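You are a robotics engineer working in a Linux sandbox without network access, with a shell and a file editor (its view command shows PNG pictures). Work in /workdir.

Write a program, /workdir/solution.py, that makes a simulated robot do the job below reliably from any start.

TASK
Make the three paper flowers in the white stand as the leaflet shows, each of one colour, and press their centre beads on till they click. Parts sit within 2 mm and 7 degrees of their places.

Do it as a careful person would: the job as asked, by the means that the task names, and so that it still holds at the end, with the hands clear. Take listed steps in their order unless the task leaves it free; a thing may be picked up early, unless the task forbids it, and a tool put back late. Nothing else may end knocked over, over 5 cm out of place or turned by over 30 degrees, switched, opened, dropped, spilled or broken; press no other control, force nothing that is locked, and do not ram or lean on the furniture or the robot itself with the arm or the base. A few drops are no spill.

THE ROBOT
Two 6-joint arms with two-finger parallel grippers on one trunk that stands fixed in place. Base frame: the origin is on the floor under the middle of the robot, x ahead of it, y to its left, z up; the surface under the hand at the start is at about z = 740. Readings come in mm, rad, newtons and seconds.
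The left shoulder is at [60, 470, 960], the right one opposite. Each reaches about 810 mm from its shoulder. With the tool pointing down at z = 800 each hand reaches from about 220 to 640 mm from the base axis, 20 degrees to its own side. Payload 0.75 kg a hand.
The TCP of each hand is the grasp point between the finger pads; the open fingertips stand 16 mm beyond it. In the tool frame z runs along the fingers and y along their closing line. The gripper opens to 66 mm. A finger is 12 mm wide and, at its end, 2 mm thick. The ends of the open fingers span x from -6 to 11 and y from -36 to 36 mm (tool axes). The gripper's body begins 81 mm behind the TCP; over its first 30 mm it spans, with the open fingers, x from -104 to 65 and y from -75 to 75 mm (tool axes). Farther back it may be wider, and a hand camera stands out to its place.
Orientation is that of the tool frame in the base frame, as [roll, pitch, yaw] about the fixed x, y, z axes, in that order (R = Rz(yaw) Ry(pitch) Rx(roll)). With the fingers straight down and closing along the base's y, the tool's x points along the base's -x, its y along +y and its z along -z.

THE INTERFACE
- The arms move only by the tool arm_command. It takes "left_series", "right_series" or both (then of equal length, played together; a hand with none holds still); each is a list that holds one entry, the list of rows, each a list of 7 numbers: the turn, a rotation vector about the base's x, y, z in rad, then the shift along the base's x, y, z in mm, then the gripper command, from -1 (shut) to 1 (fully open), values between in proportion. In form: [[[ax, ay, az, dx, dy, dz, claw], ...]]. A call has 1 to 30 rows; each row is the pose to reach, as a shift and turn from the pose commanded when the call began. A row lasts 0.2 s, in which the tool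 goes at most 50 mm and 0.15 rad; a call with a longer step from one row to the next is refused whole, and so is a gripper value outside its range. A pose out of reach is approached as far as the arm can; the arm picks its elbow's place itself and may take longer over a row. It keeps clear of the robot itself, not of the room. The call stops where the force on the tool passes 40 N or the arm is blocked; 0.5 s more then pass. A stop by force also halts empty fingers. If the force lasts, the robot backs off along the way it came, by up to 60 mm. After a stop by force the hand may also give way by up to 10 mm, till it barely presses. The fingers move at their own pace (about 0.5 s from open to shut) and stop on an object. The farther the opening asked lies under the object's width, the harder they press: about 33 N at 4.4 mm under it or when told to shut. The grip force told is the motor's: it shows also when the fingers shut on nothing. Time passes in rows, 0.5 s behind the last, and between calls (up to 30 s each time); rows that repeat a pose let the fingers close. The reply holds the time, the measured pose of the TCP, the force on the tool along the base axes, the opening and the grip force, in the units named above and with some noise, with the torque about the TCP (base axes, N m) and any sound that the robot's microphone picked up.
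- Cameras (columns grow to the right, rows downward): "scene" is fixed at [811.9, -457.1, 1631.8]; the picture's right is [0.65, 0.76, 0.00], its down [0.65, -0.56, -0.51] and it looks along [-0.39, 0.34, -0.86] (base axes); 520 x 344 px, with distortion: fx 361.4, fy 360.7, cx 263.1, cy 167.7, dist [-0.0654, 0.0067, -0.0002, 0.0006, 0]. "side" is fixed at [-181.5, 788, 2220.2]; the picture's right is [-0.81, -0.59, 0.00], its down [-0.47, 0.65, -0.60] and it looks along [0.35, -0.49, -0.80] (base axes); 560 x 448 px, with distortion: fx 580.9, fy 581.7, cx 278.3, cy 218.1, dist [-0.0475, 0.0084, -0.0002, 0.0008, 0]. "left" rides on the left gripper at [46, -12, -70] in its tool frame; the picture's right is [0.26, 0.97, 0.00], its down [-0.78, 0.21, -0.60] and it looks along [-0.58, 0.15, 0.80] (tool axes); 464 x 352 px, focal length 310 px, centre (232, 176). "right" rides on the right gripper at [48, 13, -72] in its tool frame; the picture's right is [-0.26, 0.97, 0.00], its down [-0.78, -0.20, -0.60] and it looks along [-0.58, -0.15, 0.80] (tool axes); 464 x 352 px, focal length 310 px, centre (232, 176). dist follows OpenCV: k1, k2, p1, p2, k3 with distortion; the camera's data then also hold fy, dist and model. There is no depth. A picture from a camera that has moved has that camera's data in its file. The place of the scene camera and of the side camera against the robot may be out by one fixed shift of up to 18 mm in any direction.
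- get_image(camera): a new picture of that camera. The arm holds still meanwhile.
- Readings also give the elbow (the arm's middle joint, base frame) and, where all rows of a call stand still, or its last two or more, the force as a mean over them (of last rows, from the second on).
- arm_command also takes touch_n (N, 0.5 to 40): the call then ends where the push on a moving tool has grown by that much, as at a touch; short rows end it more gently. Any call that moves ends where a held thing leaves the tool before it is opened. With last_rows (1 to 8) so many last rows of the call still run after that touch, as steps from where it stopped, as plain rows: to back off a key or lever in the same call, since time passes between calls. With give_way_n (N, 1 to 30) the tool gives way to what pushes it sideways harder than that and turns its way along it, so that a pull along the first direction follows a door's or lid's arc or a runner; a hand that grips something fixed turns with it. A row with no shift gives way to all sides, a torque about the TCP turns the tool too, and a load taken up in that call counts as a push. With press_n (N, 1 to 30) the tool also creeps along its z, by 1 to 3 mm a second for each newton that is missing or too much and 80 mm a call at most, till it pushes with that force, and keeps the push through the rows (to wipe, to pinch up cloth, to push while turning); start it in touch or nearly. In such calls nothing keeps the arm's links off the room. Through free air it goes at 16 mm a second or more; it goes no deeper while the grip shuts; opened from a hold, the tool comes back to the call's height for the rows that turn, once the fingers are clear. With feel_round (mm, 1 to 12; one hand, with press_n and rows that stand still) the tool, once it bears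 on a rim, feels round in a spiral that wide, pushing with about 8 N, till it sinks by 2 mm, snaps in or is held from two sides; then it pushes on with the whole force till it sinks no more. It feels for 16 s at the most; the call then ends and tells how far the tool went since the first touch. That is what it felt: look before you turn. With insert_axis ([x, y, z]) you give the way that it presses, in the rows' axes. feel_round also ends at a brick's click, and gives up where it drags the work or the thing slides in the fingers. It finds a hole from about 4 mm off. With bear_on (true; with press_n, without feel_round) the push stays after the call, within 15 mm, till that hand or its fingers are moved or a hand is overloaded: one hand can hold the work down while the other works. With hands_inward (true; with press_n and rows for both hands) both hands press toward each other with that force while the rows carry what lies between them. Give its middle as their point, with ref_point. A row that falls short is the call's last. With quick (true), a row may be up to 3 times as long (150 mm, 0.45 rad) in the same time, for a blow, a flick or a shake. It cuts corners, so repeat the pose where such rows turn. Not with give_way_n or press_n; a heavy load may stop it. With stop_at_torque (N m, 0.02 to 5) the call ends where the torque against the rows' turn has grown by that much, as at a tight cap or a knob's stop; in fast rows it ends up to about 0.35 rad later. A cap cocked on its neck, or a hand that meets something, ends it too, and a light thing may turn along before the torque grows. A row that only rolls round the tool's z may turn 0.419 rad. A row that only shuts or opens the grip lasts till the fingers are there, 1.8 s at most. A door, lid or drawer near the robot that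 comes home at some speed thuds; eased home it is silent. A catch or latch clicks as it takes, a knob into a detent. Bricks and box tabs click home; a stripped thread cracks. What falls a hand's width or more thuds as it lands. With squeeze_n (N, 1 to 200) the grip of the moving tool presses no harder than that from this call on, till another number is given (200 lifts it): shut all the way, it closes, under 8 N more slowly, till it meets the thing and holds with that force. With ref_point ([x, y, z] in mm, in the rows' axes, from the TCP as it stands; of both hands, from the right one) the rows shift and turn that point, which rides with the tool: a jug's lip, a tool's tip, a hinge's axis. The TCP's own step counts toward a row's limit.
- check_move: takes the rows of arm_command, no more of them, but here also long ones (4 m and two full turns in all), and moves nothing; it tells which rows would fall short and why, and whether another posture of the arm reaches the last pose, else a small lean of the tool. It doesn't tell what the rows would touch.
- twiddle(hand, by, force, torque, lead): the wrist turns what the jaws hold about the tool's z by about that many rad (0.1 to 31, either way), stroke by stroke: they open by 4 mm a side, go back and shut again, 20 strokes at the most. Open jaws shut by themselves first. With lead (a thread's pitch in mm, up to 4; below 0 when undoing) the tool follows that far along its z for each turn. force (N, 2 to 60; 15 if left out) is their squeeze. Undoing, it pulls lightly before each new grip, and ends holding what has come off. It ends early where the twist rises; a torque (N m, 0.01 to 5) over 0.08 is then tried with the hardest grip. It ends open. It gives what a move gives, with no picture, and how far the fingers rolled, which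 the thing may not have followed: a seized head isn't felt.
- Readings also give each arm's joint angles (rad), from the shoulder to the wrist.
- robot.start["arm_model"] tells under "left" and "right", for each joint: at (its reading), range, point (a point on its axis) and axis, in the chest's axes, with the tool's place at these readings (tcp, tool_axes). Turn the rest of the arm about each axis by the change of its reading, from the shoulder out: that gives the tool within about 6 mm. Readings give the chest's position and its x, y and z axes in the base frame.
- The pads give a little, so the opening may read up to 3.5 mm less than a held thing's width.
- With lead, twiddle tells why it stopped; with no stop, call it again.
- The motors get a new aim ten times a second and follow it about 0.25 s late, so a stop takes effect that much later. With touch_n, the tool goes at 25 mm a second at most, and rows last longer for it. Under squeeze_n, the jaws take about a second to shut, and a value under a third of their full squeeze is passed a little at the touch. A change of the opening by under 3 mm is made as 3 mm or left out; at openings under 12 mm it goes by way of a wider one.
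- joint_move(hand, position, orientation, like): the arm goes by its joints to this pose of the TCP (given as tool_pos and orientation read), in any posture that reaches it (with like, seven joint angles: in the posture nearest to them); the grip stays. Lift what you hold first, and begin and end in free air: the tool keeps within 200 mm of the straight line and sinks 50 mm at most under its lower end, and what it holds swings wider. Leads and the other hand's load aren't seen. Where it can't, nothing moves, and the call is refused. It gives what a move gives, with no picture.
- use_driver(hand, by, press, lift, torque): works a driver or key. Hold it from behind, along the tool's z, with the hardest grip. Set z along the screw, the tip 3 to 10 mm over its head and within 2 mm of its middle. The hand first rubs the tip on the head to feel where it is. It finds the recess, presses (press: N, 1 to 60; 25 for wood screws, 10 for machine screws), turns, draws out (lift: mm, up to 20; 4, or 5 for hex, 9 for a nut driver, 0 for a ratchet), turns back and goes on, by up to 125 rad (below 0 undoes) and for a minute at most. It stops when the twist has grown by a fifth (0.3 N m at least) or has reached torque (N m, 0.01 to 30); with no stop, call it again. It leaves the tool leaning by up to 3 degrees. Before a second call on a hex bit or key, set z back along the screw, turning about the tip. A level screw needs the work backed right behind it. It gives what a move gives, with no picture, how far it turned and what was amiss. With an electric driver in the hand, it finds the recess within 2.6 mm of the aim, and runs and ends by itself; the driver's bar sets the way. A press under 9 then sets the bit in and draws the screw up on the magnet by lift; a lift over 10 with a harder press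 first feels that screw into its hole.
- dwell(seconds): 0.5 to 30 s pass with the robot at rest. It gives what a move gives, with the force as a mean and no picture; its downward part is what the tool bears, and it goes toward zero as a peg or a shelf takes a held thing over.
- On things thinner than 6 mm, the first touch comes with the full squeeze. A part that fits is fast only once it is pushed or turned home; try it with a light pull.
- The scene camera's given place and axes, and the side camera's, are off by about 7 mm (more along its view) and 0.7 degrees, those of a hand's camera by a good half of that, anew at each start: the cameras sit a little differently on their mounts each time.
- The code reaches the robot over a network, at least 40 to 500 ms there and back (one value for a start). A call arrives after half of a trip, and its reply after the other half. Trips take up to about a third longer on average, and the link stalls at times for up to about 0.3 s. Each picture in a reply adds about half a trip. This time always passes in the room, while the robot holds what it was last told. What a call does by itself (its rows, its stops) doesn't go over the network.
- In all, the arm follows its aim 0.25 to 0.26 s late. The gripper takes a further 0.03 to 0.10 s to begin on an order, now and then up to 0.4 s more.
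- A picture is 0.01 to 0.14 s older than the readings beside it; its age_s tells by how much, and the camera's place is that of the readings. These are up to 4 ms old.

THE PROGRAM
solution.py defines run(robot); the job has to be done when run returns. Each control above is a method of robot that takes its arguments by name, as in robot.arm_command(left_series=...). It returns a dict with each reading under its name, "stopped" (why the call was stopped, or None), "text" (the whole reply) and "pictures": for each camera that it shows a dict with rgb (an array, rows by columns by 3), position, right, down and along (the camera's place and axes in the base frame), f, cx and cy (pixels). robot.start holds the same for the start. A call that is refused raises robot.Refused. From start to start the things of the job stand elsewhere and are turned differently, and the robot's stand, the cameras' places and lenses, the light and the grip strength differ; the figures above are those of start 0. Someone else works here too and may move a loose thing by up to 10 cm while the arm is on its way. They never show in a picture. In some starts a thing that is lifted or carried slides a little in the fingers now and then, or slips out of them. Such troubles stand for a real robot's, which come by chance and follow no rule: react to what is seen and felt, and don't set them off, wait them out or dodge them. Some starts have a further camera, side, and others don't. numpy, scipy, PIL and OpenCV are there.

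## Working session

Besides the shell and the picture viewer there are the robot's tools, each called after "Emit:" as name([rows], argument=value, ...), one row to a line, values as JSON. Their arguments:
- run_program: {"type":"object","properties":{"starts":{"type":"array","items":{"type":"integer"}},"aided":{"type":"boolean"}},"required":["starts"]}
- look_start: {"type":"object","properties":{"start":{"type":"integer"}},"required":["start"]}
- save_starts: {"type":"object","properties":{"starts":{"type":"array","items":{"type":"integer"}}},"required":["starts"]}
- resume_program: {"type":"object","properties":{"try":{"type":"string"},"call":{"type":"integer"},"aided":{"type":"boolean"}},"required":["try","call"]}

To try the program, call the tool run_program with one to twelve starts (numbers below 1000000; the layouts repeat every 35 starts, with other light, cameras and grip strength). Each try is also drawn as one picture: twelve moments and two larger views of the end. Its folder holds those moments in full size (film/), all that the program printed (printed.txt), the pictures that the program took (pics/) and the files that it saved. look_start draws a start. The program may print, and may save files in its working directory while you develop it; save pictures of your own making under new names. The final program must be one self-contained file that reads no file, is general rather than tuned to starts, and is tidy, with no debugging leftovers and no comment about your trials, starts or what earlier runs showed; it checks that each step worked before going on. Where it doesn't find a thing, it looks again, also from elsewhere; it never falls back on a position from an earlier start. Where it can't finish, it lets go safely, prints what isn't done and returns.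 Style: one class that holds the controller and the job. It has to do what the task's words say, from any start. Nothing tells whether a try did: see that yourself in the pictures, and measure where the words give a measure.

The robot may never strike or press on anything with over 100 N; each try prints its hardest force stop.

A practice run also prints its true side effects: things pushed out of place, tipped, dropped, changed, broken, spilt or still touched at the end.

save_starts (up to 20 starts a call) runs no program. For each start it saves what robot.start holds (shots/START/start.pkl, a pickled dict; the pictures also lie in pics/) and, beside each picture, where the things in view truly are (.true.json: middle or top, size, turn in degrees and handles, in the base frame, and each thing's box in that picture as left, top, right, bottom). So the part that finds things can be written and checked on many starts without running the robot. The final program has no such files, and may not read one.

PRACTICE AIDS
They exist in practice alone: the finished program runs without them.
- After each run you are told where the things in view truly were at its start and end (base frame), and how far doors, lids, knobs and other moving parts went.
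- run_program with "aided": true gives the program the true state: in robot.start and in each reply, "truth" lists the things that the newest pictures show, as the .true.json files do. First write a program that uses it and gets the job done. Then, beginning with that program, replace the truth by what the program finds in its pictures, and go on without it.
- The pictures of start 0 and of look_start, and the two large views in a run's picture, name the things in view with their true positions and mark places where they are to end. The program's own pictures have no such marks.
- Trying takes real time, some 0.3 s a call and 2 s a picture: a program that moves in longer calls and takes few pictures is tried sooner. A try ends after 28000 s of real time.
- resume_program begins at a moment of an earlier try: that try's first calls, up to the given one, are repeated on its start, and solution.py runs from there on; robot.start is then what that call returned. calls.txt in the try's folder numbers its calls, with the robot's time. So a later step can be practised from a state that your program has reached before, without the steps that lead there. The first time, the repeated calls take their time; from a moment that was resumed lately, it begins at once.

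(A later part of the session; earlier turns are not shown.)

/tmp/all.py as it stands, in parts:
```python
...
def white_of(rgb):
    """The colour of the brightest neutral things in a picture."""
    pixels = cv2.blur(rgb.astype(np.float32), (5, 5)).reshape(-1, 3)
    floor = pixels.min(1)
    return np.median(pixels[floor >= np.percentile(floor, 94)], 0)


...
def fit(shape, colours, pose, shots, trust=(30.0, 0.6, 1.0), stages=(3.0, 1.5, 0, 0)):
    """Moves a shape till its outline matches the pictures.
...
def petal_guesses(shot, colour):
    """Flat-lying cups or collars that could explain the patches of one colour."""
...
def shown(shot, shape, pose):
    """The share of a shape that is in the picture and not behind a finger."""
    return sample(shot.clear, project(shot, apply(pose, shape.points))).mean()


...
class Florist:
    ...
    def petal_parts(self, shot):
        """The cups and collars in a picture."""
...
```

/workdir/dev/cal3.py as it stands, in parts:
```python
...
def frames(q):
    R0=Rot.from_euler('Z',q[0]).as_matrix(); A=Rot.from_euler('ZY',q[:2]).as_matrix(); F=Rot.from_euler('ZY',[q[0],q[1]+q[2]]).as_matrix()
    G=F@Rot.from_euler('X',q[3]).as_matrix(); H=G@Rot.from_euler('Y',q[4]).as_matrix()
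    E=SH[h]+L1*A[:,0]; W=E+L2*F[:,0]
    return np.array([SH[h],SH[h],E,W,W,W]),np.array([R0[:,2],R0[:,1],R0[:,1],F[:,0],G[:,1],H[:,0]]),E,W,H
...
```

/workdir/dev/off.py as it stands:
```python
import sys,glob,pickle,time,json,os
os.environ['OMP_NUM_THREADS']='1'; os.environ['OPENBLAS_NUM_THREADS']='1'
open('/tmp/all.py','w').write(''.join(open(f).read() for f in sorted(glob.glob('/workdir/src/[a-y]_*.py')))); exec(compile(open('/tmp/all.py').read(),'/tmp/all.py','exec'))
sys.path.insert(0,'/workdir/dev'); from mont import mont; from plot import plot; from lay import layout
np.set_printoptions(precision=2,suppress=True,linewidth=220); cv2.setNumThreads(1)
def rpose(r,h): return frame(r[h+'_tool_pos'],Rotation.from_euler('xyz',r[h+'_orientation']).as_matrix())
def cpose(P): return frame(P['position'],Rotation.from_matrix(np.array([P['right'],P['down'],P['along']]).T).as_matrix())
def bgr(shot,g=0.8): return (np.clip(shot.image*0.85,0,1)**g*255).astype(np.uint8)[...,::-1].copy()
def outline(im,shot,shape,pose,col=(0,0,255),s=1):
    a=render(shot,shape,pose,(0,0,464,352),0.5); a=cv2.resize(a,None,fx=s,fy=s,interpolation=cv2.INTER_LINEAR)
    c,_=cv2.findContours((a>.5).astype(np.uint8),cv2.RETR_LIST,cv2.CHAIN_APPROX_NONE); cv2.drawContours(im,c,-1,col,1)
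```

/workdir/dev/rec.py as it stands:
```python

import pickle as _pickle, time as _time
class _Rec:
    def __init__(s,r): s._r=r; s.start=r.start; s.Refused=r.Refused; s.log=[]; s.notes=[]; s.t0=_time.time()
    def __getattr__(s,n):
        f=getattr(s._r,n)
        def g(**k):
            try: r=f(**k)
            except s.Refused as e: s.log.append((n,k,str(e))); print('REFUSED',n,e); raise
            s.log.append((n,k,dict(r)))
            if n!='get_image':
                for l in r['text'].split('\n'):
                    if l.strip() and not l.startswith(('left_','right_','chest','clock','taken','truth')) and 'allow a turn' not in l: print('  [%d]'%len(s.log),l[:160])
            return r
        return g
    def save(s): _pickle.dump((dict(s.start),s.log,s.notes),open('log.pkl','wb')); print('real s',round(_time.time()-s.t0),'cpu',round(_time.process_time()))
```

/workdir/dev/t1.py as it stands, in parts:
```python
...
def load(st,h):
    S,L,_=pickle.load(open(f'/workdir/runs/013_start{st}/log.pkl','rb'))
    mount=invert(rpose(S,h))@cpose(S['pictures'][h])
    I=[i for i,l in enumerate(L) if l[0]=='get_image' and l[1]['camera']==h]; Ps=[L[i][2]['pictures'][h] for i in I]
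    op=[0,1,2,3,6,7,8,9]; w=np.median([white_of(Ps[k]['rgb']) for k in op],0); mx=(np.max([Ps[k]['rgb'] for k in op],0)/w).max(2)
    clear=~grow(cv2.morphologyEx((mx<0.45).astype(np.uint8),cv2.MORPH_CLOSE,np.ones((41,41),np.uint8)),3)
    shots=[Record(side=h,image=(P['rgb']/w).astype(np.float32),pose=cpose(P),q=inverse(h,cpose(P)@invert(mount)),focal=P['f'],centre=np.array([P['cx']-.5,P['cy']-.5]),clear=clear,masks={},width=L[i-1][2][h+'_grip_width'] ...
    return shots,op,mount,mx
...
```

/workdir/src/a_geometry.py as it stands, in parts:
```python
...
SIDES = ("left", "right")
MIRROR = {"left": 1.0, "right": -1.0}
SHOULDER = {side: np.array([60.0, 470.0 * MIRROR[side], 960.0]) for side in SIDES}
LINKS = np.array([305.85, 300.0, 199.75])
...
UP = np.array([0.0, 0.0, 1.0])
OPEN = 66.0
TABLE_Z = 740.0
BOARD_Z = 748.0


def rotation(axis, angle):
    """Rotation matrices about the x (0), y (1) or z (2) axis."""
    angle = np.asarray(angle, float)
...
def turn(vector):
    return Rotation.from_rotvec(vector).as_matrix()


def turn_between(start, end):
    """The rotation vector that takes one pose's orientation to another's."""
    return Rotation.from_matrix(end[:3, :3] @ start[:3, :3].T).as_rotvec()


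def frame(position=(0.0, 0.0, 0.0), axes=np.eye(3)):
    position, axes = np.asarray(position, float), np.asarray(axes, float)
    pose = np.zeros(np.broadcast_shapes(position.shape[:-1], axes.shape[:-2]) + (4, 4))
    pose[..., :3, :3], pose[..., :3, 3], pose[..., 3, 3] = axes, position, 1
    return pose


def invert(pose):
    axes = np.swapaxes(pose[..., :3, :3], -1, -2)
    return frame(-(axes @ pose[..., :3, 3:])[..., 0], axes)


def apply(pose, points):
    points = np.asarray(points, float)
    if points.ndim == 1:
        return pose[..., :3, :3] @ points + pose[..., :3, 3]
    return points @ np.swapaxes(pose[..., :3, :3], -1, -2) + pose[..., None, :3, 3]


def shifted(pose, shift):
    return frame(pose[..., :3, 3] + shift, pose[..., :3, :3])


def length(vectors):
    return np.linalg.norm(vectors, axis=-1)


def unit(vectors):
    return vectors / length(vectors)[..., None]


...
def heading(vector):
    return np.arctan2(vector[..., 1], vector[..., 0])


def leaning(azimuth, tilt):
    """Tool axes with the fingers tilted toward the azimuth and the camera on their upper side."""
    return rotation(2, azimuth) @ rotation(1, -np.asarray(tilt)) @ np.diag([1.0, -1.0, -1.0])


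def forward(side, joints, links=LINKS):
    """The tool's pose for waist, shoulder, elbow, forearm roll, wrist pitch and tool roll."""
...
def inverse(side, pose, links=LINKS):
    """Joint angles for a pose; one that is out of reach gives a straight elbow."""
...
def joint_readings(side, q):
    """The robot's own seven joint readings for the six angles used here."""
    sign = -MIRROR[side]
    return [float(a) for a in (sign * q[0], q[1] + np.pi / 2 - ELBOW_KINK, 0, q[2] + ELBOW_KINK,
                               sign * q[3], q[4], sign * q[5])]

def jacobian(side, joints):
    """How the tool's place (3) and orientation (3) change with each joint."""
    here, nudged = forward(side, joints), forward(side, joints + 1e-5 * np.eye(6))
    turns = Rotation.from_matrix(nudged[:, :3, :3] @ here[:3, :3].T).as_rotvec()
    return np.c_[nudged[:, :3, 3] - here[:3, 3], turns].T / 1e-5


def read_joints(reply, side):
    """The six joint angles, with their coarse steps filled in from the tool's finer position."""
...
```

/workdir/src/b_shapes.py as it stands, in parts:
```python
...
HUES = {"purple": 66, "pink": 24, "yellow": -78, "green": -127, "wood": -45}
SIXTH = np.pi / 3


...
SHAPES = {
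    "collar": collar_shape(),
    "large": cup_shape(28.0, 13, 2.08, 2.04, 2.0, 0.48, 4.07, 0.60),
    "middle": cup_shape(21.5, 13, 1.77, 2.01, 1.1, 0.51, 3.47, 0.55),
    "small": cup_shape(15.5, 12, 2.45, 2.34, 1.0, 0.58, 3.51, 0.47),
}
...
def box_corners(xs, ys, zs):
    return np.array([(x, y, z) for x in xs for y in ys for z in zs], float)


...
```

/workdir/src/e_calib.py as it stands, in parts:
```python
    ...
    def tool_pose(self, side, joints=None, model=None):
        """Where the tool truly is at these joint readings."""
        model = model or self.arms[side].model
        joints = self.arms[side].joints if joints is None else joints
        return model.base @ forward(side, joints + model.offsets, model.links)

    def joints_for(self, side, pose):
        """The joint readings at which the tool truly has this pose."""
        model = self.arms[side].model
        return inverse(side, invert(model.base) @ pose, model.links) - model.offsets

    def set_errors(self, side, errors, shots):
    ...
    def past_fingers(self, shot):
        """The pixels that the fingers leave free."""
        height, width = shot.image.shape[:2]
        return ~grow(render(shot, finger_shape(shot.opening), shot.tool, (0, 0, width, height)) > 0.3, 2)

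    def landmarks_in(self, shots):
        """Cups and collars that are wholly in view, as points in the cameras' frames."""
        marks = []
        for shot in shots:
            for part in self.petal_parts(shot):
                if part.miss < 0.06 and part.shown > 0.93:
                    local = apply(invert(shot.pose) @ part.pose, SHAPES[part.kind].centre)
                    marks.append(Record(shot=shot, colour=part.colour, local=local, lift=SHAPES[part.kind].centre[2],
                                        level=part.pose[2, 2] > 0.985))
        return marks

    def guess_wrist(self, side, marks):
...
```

```bash
cd /workdir; python3 - <<'E'
s=open('src/a_geometry.py').read()
s=s.replace('''BOARD_Z = 748.0
''','''BOARD_Z = 748.0
# The joint angles that are used: short of the stops, of a straight elbow and of a straight wrist.
JOINT_LOW = np.array([-2.0, -2.4, 0.36, -2.0, 0.28, -2.98])
JOINT_HIGH = np.array([2.0, -0.175, 2.6, 2.0, 2.12, 2.98])
''')
open('src/a_geometry.py','w').write(s)
E
cat >> src/a_geometry.py <<'E'
def strain(joints):
    """Grows as a posture nears the end of what the arm does well; infinite beyond it."""
    spare = np.minimum(joints - JOINT_LOW, JOINT_HIGH - joints)
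    cost = np.exp(-np.maximum(spare, 0) / [0.1, 0.04, 0.15, 0.5, 0.15, 0.05]).sum(-1)
    return np.where(spare.min(-1) > 0, cost, np.inf)


def within_reach(side, pose):
    """The pose, drawn back toward the shoulder as far as its reach needs."""
    wrist = pose[:3, 3] - LINKS[2] * pose[:3, 2] - SHOULDER[side]
    excess = length(wrist[:2]) - np.sqrt(585 ** 2 - wrist[2] ** 2)
    return shifted(pose, -max(excess, 0) * unit(wrist * [1, 1, 0]))


def after_friction(joints, commands, band, seconds):
    """Where joints with dry friction come to rest under new commands: the mean and the variance.

    A joint sticks, and only creeps, while its lead over the command is within the band.
    """
    middle, half = band.mean(0), (band[1] - band[0]) / 2
    pull = joints - commands - middle
    slips = 0.5 + 0.5 * np.tanh((np.abs(pull) - half - 0.001) / 0.0015)
    stuck, slid = pull * np.exp(-seconds / 18), np.sign(pull) * half
    scatter = np.array([1.1, 1.5, 2.2, 1.3, 1.7, 1.5]) * 1e-3
    return (commands + middle + stuck + slips * (slid - stuck),
            slips * scatter ** 2 + slips * (1 - slips) * (slid - stuck) ** 2)


E
cat >> src/b_shapes.py <<'E'

# The hand behind the fingers, as boxes (x from, x to, half width, z from, z to): slides, camera, bracket, wrist.
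HAND_BOXES = ((-32, 32, 75, -115, -78), (20, 68, 36, -115, -60), (-106, -20, 26, -142, -88), (-45, 45, 50, -245, -111))


def hand_gap(points, opening):
    """At least how far points, given in the tool frame, lie from the hand."""
    x, y, z = points[..., 0], np.abs(points[..., 1]), points[..., 2]
    back, out = 16 - z, y - opening / 2
    gap = np.max([-back, back - 52, 0.98 * (x - 8.7 - 0.2 * back), 0.94 * (-1.4 - 0.35 * back - x),
                  -out, 0.92 * (out - 2 - 0.41 * back)], 0)
    for x0, x1, half, z0, z1 in ((-19, 29, opening / 2 + 37, -80, -32), *HAND_BOXES):
        beyond = np.maximum([np.maximum(x0 - x, x - x1), y - half, np.maximum(z0 - z, z - z1)], 0)
        gap = np.minimum(gap, np.sqrt((beyond ** 2).sum(0)))
    return gap


def hand_corners(opening):
    boxes = ((-19, 29, opening / 2 + 37, -80, -32), *HAND_BOXES)
    return np.concatenate([box_corners((x0, x1), (-half, half), (z0, z1)) for x0, x1, half, z0, z1 in boxes])


def finger_ends(opening):
    """Corners of the two fingertips and of the fingers a little way up, finger by finger."""
    corners = np.r_[box_corners((-1.4, 8.7), (0, 2), (16,)), box_corners((-4.9, 10.7), (0, 6), (6,))] + [0, opening / 2, 0]
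    return np.array([corners, corners * [1, -1, 1]])

E
cat > src/d_head.py <<'E'

# ---------------------------------------------------------------- the job

# How far joint offsets, link lengths, base place, base tilt, camera place and camera turn may be off.
ARM_ERRORS = np.array([.015, .015, .015, .06, .04, .06, 3, 3, 4, 4, 4, .006, .006, .5, .5, .5, .004, .004, .004])
FINGERTIPS = np.array([3.6, 0.0, 16.0])
# By how much a joint typically leads its command after moving up (first row) or down its range.
FRICTION_BAND = np.array([[-5.5, 8.5, 1, -2, 0.8, -4.5], [5.5, 36.5, 18, 2, 5.2, 4.5]]) * 1e-3
# Where each hand looks at the whole table from: x, y, z, the lean's azimuth off the radial one, its tilt (degrees).
OVERVIEW = {
    "left": ((480, 385, 1105, 15, 35), (405, 200, 1020, 20, 40), (490, 260, 980, 30, 50), (335, -80, 975, 35, 50),
             (290, 105, 1000, 110, 50), (330, 330, 960, 175, 15), (300, 425, 1075, 160, 15),
             (465, 385, 1030, -170, 20), (480, 315, 1020, -160, 20), (445, 155, 990, -140, 15)),
    "right": ((470, -415, 1065, -20, 30), (550, -410, 1035, -15, 45), (545, -235, 1010, -25, 50),
              (385, -85, 980, -20, 50), (310, 110, 1035, -50, 50), (440, -115, 1080, -75, 30),
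              (530, -300, 990, -110, 35), (370, -50, 985, -145, 5), (480, -240, 985, 200, 5), (300, -205, 1050, 150, 20)),
}


class Florist:
    """Controls both arms and does the job."""

    def __init__(self, robot):
        self.robot = robot
        self.arms = {}
        for side in SIDES:
            picture = robot.start["pictures"][side]
            axes = Rotation.from_matrix(np.transpose([picture[name] for name in ("right", "down", "along")]))
            tool = forward(side, read_joints(robot.start, side))
            self.arms[side] = Record(mount=invert(tool) @ frame(picture["position"], axes.as_matrix()),
                                     white=white_of(picture["rgb"]), aim=tool, grip=1.0, band=FRICTION_BAND.copy(),
                                     synced=False, parked=False, held=None)
            self.set_errors(side, np.zeros(len(ARM_ERRORS)), [])
        self.take_readings(robot.start)
        self.overview = []
        self.parts = []
        self.fixtures = np.zeros((0, 4))
        self.stand = None

E
cat > src/f_move.py <<'E'
    # ------------------------------------------------------------ moving

    def take_readings(self, reply):
        self.reply = reply
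        for side, arm in self.arms.items():
            arm.joints, arm.opening = read_joints(reply, side), reply[side + "_grip_width"]

    def send(self, side, aims, **options):
        """Plays commanded poses, one a row; returns False if the robot stopped on the way."""
        arm = self.arms[side]
        arm.parked = False
        for first in range(0, len(aims), 21):
            batch = aims[first:first + 21]
            rows = [[*map(float, turn_between(arm.aim, aim)), *map(float, aim[:3, 3] - arm.aim[:3, 3]), arm.grip]
                    for aim in batch]
            self.take_readings(self.robot.arm_command(**{side + "_series": [rows]}, **options))
            arm.aim = batch[-1]
            if self.reply["stopped"]:
                arm.aim, arm.synced = forward(side, arm.joints - arm.band.mean(0)), False
                return False
        return True

    def jump(self, side, aim):
        """Goes through free air to a commanded pose, which makes the arm's aim known exactly."""
        self.take_readings(self.robot.joint_move(
            hand=side, position=aim[:3, 3].tolist(), like=joint_readings(side, inverse(side, aim)),
            orientation=Rotation.from_matrix(aim[:3, :3]).as_euler("xyz").tolist()))
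        self.arms[side].aim, self.arms[side].synced = aim, True

    def set_opening(self, side, opening):
        """Sets the opening that the next rows ask for."""
        self.arms[side].grip = float(np.clip(2 * opening / OPEN - 1, -1, 1))

    def follow(self, side, path):
        """Moves along a finely sampled path of joint readings, with the commands leading by the friction."""
        arm = self.arms[side]
        lead, commands = np.clip(path[0] - inverse(side, arm.aim), *arm.band), []
        for before, joints in zip(path, path[1:]):
            lead = np.clip(lead - 4 * (joints - before), *arm.band)
            commands.append(joints - lead)
        aims, rows = forward(side, np.array(commands)), [arm.aim]
        for k, aim in enumerate(aims[1:]):
            left = length(aims[-1, :3, 3] - aim[:3, 3])
            if (length(aim[:3, 3] - rows[-1][:3, 3]) > min(46, 10 + 0.8 * left)
                    or length(turn_between(rows[-1], aim)) > 0.145):
                rows.append(aims[k])
        return self.send(side, rows[1:] + [aims[-1]] * 2)

    def path_through(self, side, poses):
        """Joint readings from the present ones through true poses, finely sampled."""
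        knots = [self.arms[side].joints, *(self.joints_for(side, pose) for pose in poses)]
        pieces = [np.linspace(a, b, int(np.abs((b - a) * [1, 1, 1, .5, .5, .4]).sum() / 0.006) + 2)[1:]
                  for a, b in zip(knots, knots[1:])]
        return np.concatenate([knots[:1], *pieces])

    def travel(self, side, pose):
        """Takes the tool to a pose by the lowest way that has room, arriving from above."""
        arm, other = self.arms[side], SIDES[1 - SIDES.index(side)]
        if not self.arms[other].parked:
            self.park(other)
        if not arm.synced:
            self.jump(side, arm.aim)
        start, obstacles, best = self.tool_pose(side), self.obstacles(), None
        opening = max(arm.opening, (arm.grip + 1) * OPEN / 2)
        enough = min(22, self.room(side, np.array([start, pose]), opening, obstacles).min() - 2)
        for height in (0, 830, 880, 930, 980, 1030):
            rise = np.arange(start[2, 3] + 25, height + 25, 25) - start[2, 3]
            fall = np.arange(pose[2, 3] + 12, max(height + 25, pose[2, 3] + 13), 25)[::-1] - pose[2, 3]
            knots = [shifted(start, up * UP) for up in rise] + [shifted(pose, up * UP) for up in fall]
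            path = self.path_through(side, [within_reach(side, knot) for knot in knots] + [pose])
            poses = self.tool_pose(side, path[::5])
            away = np.minimum(*(length((poses - end)[:, :3].reshape(-1, 12) * np.tile([80, 80, 80, 1], 3))
                                for end in (start, pose)))
            spare = (self.room(side, poses, opening, obstacles) - np.minimum(enough + 0.15 * away, 25)).min()
            if best is None or spare > best[0]:
                best = spare, path
            if spare >= 0:
                break
        return self.follow(side, best[1])

    def park(self, side):
        """Takes a hand out of the other's way."""
        arm = self.arms[side]
        other = self.arms[SIDES[1 - SIDES.index(side)]]
        other_parked, other.parked = other.parked, True
        azimuth = heading(-self.tool_pose(side)[:3, 0] * -1) if arm.synced else np.pi
        rest = frame([290, 450 * MIRROR[side], 1080], leaning(np.pi, 0))
        if self.overview:
            rest = rest @ frame(axes=rotation(2, np.clip(arm.joints[5], -2.4, 2.4)))
            self.travel(side, rest)
        else:
            self.jump(side, rest)
        arm.parked, other.parked = True, other_parked

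    def best_aim(self, side, joints, aim, goal, point, seconds):
        """The next command that most surely brings a point of the tool to its place in the goal pose."""
        arm = self.arms[side]
        wanted = self.joints_for(side, goal)
        step = wanted - joints
        lead = arm.band.mean(0) - np.clip(step / 0.003, -1, 1) * (arm.band[1] - arm.band[0]) / 2
        fresh = forward(side, wanted - lead)
        if length(turn_between(aim, fresh)) < 0.02:
            fresh = frame(fresh[:3, 3], aim[:3, :3])
        weights = np.array([1, 1, 0.3])
        levers = weights @ jacobian(side, wanted)[:3] ** 2
        draws = np.random.default_rng(0).normal(size=(600, 3))
        draws[0] = 0
        for spread in (3.0, 1.0, 0.3):
            tries = shifted(fresh, draws * spread * [1, 1, 1.5])
            rests, variances = after_friction(joints, inverse(side, tries), arm.band, seconds)
            misses = apply(self.tool_pose(side, rests), point) - apply(goal, point)
            best = np.argmin(misses ** 2 @ weights + variances @ levers)
            fresh = tries[best]
        return fresh, rests[best]

    def glide(self, side, goal, point=FINGERTIPS, pace=8.0, **options):
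        """Moves straight to a near pose in one call, so many mm a row, allowing for the joints' friction."""
        arm = self.arms[side]
        start, before = self.tool_pose(side), arm.joints
        swing = turn_between(start, goal)
        way = apply(goal, point) - apply(start, point)
        count = int(max(length(way) / pace, length(swing) / 0.08)) + 1
        joints, aims = before, [arm.aim]
        for k in range(1, count + 1):
            axes = turn(swing * k / count) @ start[:3, :3]
            pose = frame(apply(start, point) + way * k / count - axes @ point, axes)
            aim, joints = self.best_aim(side, joints, aims[-1], pose, point, 1.2 if k == count else 0.2)
            aims.append(aim)
        if not self.send(side, aims[1:] + aims[-1:], **options):
            return False
        lead, step = arm.joints - inverse(side, arm.aim), arm.joints - before
        edge = np.where(step > 0, arm.band[0], arm.band[1])
        surprise = np.where(np.abs(step) > 0.004, lead - edge, lead - np.clip(lead, *arm.band))
        surprise = np.clip(surprise, -0.006, 0.006)
        arm.band += surprise * np.where([step > 0, step <= 0], 0.45, 0.3)
        arm.band += (FRICTION_BAND - arm.band) * 0.03
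        return True

    def steer(self, side, goal, point=FINGERTIPS, within=(1.0, 1.0), tries=4, pace=8.0):
        """Glides, and corrects, till the tool's point is within so many mm of its place, sideways and in height."""
        for k in range(tries + 1):
            miss = apply(self.tool_pose(side), point) - apply(goal, point)
            if length(miss[:2]) < within[0] and abs(miss[2]) < within[1]:
                return True
            if k == tries or not self.glide(side, goal, point, pace):
                return False

    def obstacles(self, but=None):
        """All that is known to stand on the table, as balls: x, y, z, radius."""
        held = [arm.held.part for arm in self.arms.values() if arm.held]
        things = [thing for thing in [self.stand, *self.parts]
                  if thing and thing.pose is not None and not any(thing is other for other in [but, *held])]
        return np.concatenate([self.fixtures, *(np.c_[apply(thing.pose, SHAPES[thing.kind].balls[:, :3]),
                                                      SHAPES[thing.kind].balls[:, 3]] for thing in things)])

    def room(self, side, poses, opening, obstacles, load=True):
        """For each pose, the least gap from the hand and its load to the obstacles and the boards."""
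        held = self.arms[side].held if load else None
        lowest = apply(poses, hand_corners(opening))[..., 2].min(-1) - BOARD_Z
        if load:
            lowest = np.minimum(lowest, apply(poses, FINGERTIPS)[:, 2] - BOARD_Z - 4)
        gaps = [lowest]
        wrists = apply(poses, [0, 0, -90])
        pairs = np.nonzero(length(obstacles[:, :3] - wrists[:, None]) < 200)
        local = np.einsum("nij,ni->nj", poses[pairs[0], :3, :3], obstacles[pairs[1], :3] - poses[pairs[0], :3, 3])
        near = hand_gap(local, opening)
        if held:
            shape = SHAPES[held.part.kind]
            inside = apply(invert(held.pose), local)
            beyond = np.maximum(np.abs(inside - shape.centre) - np.ptp(shape.points, axis=0) / 2, 0)
            near = np.minimum(near, length(beyond))
            gaps.append(apply(poses @ held.pose, shape.balls[:, :3])[..., 2].min(-1) - BOARD_Z - 4)
        gaps = np.min(gaps, 0)
        np.minimum.at(gaps, pairs[0], near - obstacles[pairs[1], 3])
        return gaps

    def look(self, side):
        """A picture from the hand's camera, with the camera's true place."""
        arm, picture = self.arms[side], self.robot.get_image(camera=side)["pictures"][side]
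        shot = Record(side=side, image=(picture["rgb"] / arm.white).astype(np.float32), joints=arm.joints,
                      opening=arm.opening, focal=picture["f"], centre=np.array([picture["cx"], picture["cy"]]) - 0.5,
                      tool=self.tool_pose(side), masks={})
        shot.pose = shot.tool @ arm.model.mount
        shot.clear = self.past_fingers(shot)
        return shot

    def look_round(self, side):
        """Takes one hand's pictures of the whole table."""
        shots = []
        self.set_opening(side, OPEN)
        for *place, azimuth, tilt in OVERVIEW[side]:
            azimuth = np.radians(azimuth) + heading(place - SHOULDER[side])
            self.travel(side, frame(place, leaning(azimuth, np.radians(tilt))))
            shots.append(self.look(side))
        return shots

E
python3 - <<'E'
s=open('/workdir/src/f_move.py').read()
s=s.replace('''        azimuth = heading(-self.tool_pose(side)[:3, 0] * -1) if arm.synced else np.pi
''','')
open('/workdir/src/f_move.py','w').write(s)
s=open('/workdir/src/e_calib.py').read()
s=s.replace('''    def landmarks_in(self, shots):
        """Cups and collars that are wholly in view, as points in the cameras' frames."""
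        marks = []
        for shot in shots:
            for part in self.petal_parts(shot):
                if part.miss < 0.06 and part.shown > 0.93:
                    local = apply(invert(shot.pose) @ part.pose, SHAPES[part.kind].centre)
                    marks.append(Record(shot=shot, colour=part.colour, local=local, lift=SHAPES[part.kind].centre[2],
                                        level=part.pose[2, 2] > 0.985))
        return marks
''','''    @staticmethod
    def landmarks_in(shots):
        """Cups and collars that are wholly in view, as points in the cameras' frames."""
        marks = []
        for shot in shots:
            for colour in (*COLOURS, "green"):
                for kind, guess in petal_guesses(shot, colour):
                    shape = SHAPES[kind]
                    if shown(shot, shape, guess) < 0.85:
                        continue
                    pose, miss = fit(shape, [colour], guess, [shot], stages=(2.5, 0, 0))
                    if miss < 0.06 and shown(shot, shape, pose) > 0.93:
                        marks.append(Record(shot=shot, colour=colour, lift=shape.centre[2], level=pose[2, 2] > 0.985,
                                            local=apply(invert(shot.pose) @ pose, shape.centre)))
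        return marks
''')
open('/workdir/src/e_calib.py','w').write(s)
s=open('/workdir/src/b_shapes.py').read()
s=s.replace('''SIXTH = np.pi / 3
''','''COLOURS = ("pink", "yellow", "purple")
SIXTH = np.pi / 3
''')
open('/workdir/src/b_shapes.py','w').write(s)
E
cat > dev/e8.py <<'E'
def run(robot):
    r=_Rec(robot)
    try:
        F=Florist(r)
        for h in SIDES: F.park(h)
        for h in SIDES: F.overview+=F.look_round(h)
        F.park('right')
        F.robot=None; _pickle.dump(F.__dict__,open('state.pkl','wb'))
    finally: r.save()
E
cat > dev/mk.sh <<'E'
#!/bin/bash
cd /workdir; cat src/[a-y]_*.py dev/rec.py "$@" > solution.py; python3 -m py_compile solution.py
E
chmod +x dev/mk.sh; dev/mk.sh dev/e8.py
cat > dev/fake.py <<'E'
class Fake:
    """kinematic stand-in for the robot, to catch bugs"""
    class Refused(Exception): pass
    def __init__(s,st=0):
        s.start=pickle.load(open(f'/workdir/shots/{st}/start.pkl','rb')); s.aim={h:rpose(s.start,h) for h in SIDES}; s.q={h:inverse(h,s.aim[h]) for h in SIDES}; s.w={h:66. for h in SIDES}; s.t=0; s.trace=[]
    def rep(s):
        r={'stopped':None,'text':'','clock':s.t}
        for h in SIDES:
            T=forward(h,s.q[h]); r[h+'_tool_pos']=list(T[:3,3]); r[h+'_joint angles']=joint_readings(h,s.q[h]); r[h+'_grip_width']=s.w[h]; r[h+'_orientation']=list(Rotation.from_matrix(T[:3,:3]).as_euler('xyz'))
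        return r
    def step(s,h,T):
        c=inverse(h,T); assert c[2]>0.1 and abs(c[5])<3.05 and c[1]<-.15 and c[4]<2.199,(h,c); assert np.abs(c-inverse(h,s.aim[h])).max()<.6 or s.jm,(c,s.q[h])
        s.q[h]=after_friction(s.q[h],c,FRICTION_BAND,.2)[0]; s.aim[h]=T; s.trace.append((h,forward(h,s.q[h])))
    def joint_move(s,hand,position,orientation,like): s.jm=1; s.step(hand,frame(position,Rotation.from_euler('xyz',orientation).as_matrix())); s.t+=2; return s.rep()
    def arm_command(s,**k):
        s.jm=0
        for h in SIDES:
            if h+'_series' in k:
                a=s.aim[h]; rows=k[h+'_series'][0]; assert 1<=len(rows)<=30
                for r in rows:
                    T=frame(a[:3,3]+r[3:6],turn(r[:3])@a[:3,:3]); assert length((T-s.aim[h])[:3,3])<50 and length(turn_between(T,s.aim[h]))<.15,(length((T-s.aim[h])[:3,3]),length(turn_between(T,s.aim[h])))
                    s.step(h,T); s.w[h]=(r[6]+1)*33; s.t+=.2
        s.t+=.8; return s.rep()
    def get_image(s,camera): return {'pictures':s.start['pictures'],'text':''}
E
python3 - <<'E'
exec(open('/workdir/dev/off.py').read()); exec(open('/workdir/dev/fake.py').read())
r=Fake(); F=Florist(r); t0=time.time()
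for h in SIDES: F.park(h)
for h in SIDES: F.overview+=F.look_round(h); print(r.t)
F.park('right'); print(r.t,time.time()-t0,min(T[2,3] for h,T in r.trace),max(T[0,3] for h,T in r.trace))
G=frame([450,0,900],leaning(-.4,.58)); F.travel('left',G); print(F.tool_pose('left')-G); t0=time.time()
for d in([0,0,-30],[1,0,0],[0,.5,0],[0,0,40]):
    G=shifted(G,d); n=len(r.trace); print(F.steer('left',G,within=(.3,.5)),np.array([(T-G)[:3,3] for h,T in r.trace[n:]]).T,time.time()-t0)
E
```

```text
34.19999999999997
66.80000000000027
69.40000000000029 0.4977297782897949 959.5663933241115 555.2528612561786
[[-0.   -0.   -0.   -0.06]
 [ 0.    0.   -0.   -0.09]
 [ 0.    0.    0.    0.17]
 [ 0.    0.    0.    0.  ]]
True [[-0.13  0.01 -0.31  0.02  0.02]
 [-0.16 -0.24  0.08 -0.09 -0.07]
 [22.7  15.26  7.79  0.12  0.03]] 0.016364097595214844
True [[-0.2  -0.18]
 [ 0.03 -0.  ]
 [ 0.44  0.41]] 0.022048234939575195
False [[-0.18 -0.19 -0.2  -0.21 -0.22 -0.24 -0.24 -0.25]
 [-0.5  -0.5  -0.49 -0.49 -0.48 -0.47 -0.47 -0.46]
 [ 0.4   0.4   0.39  0.38  0.37  0.37  0.37  0.36]] 0.040323495864868164
True [[ -0.32  -0.32  -0.06   0.     0.05   0.06]
 [ -0.36  -0.22  -0.49  -0.35  -0.3   -0.32]
 [-31.72 -23.88 -15.41  -7.66   0.36   0.46]] 0.05955648422241211
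```

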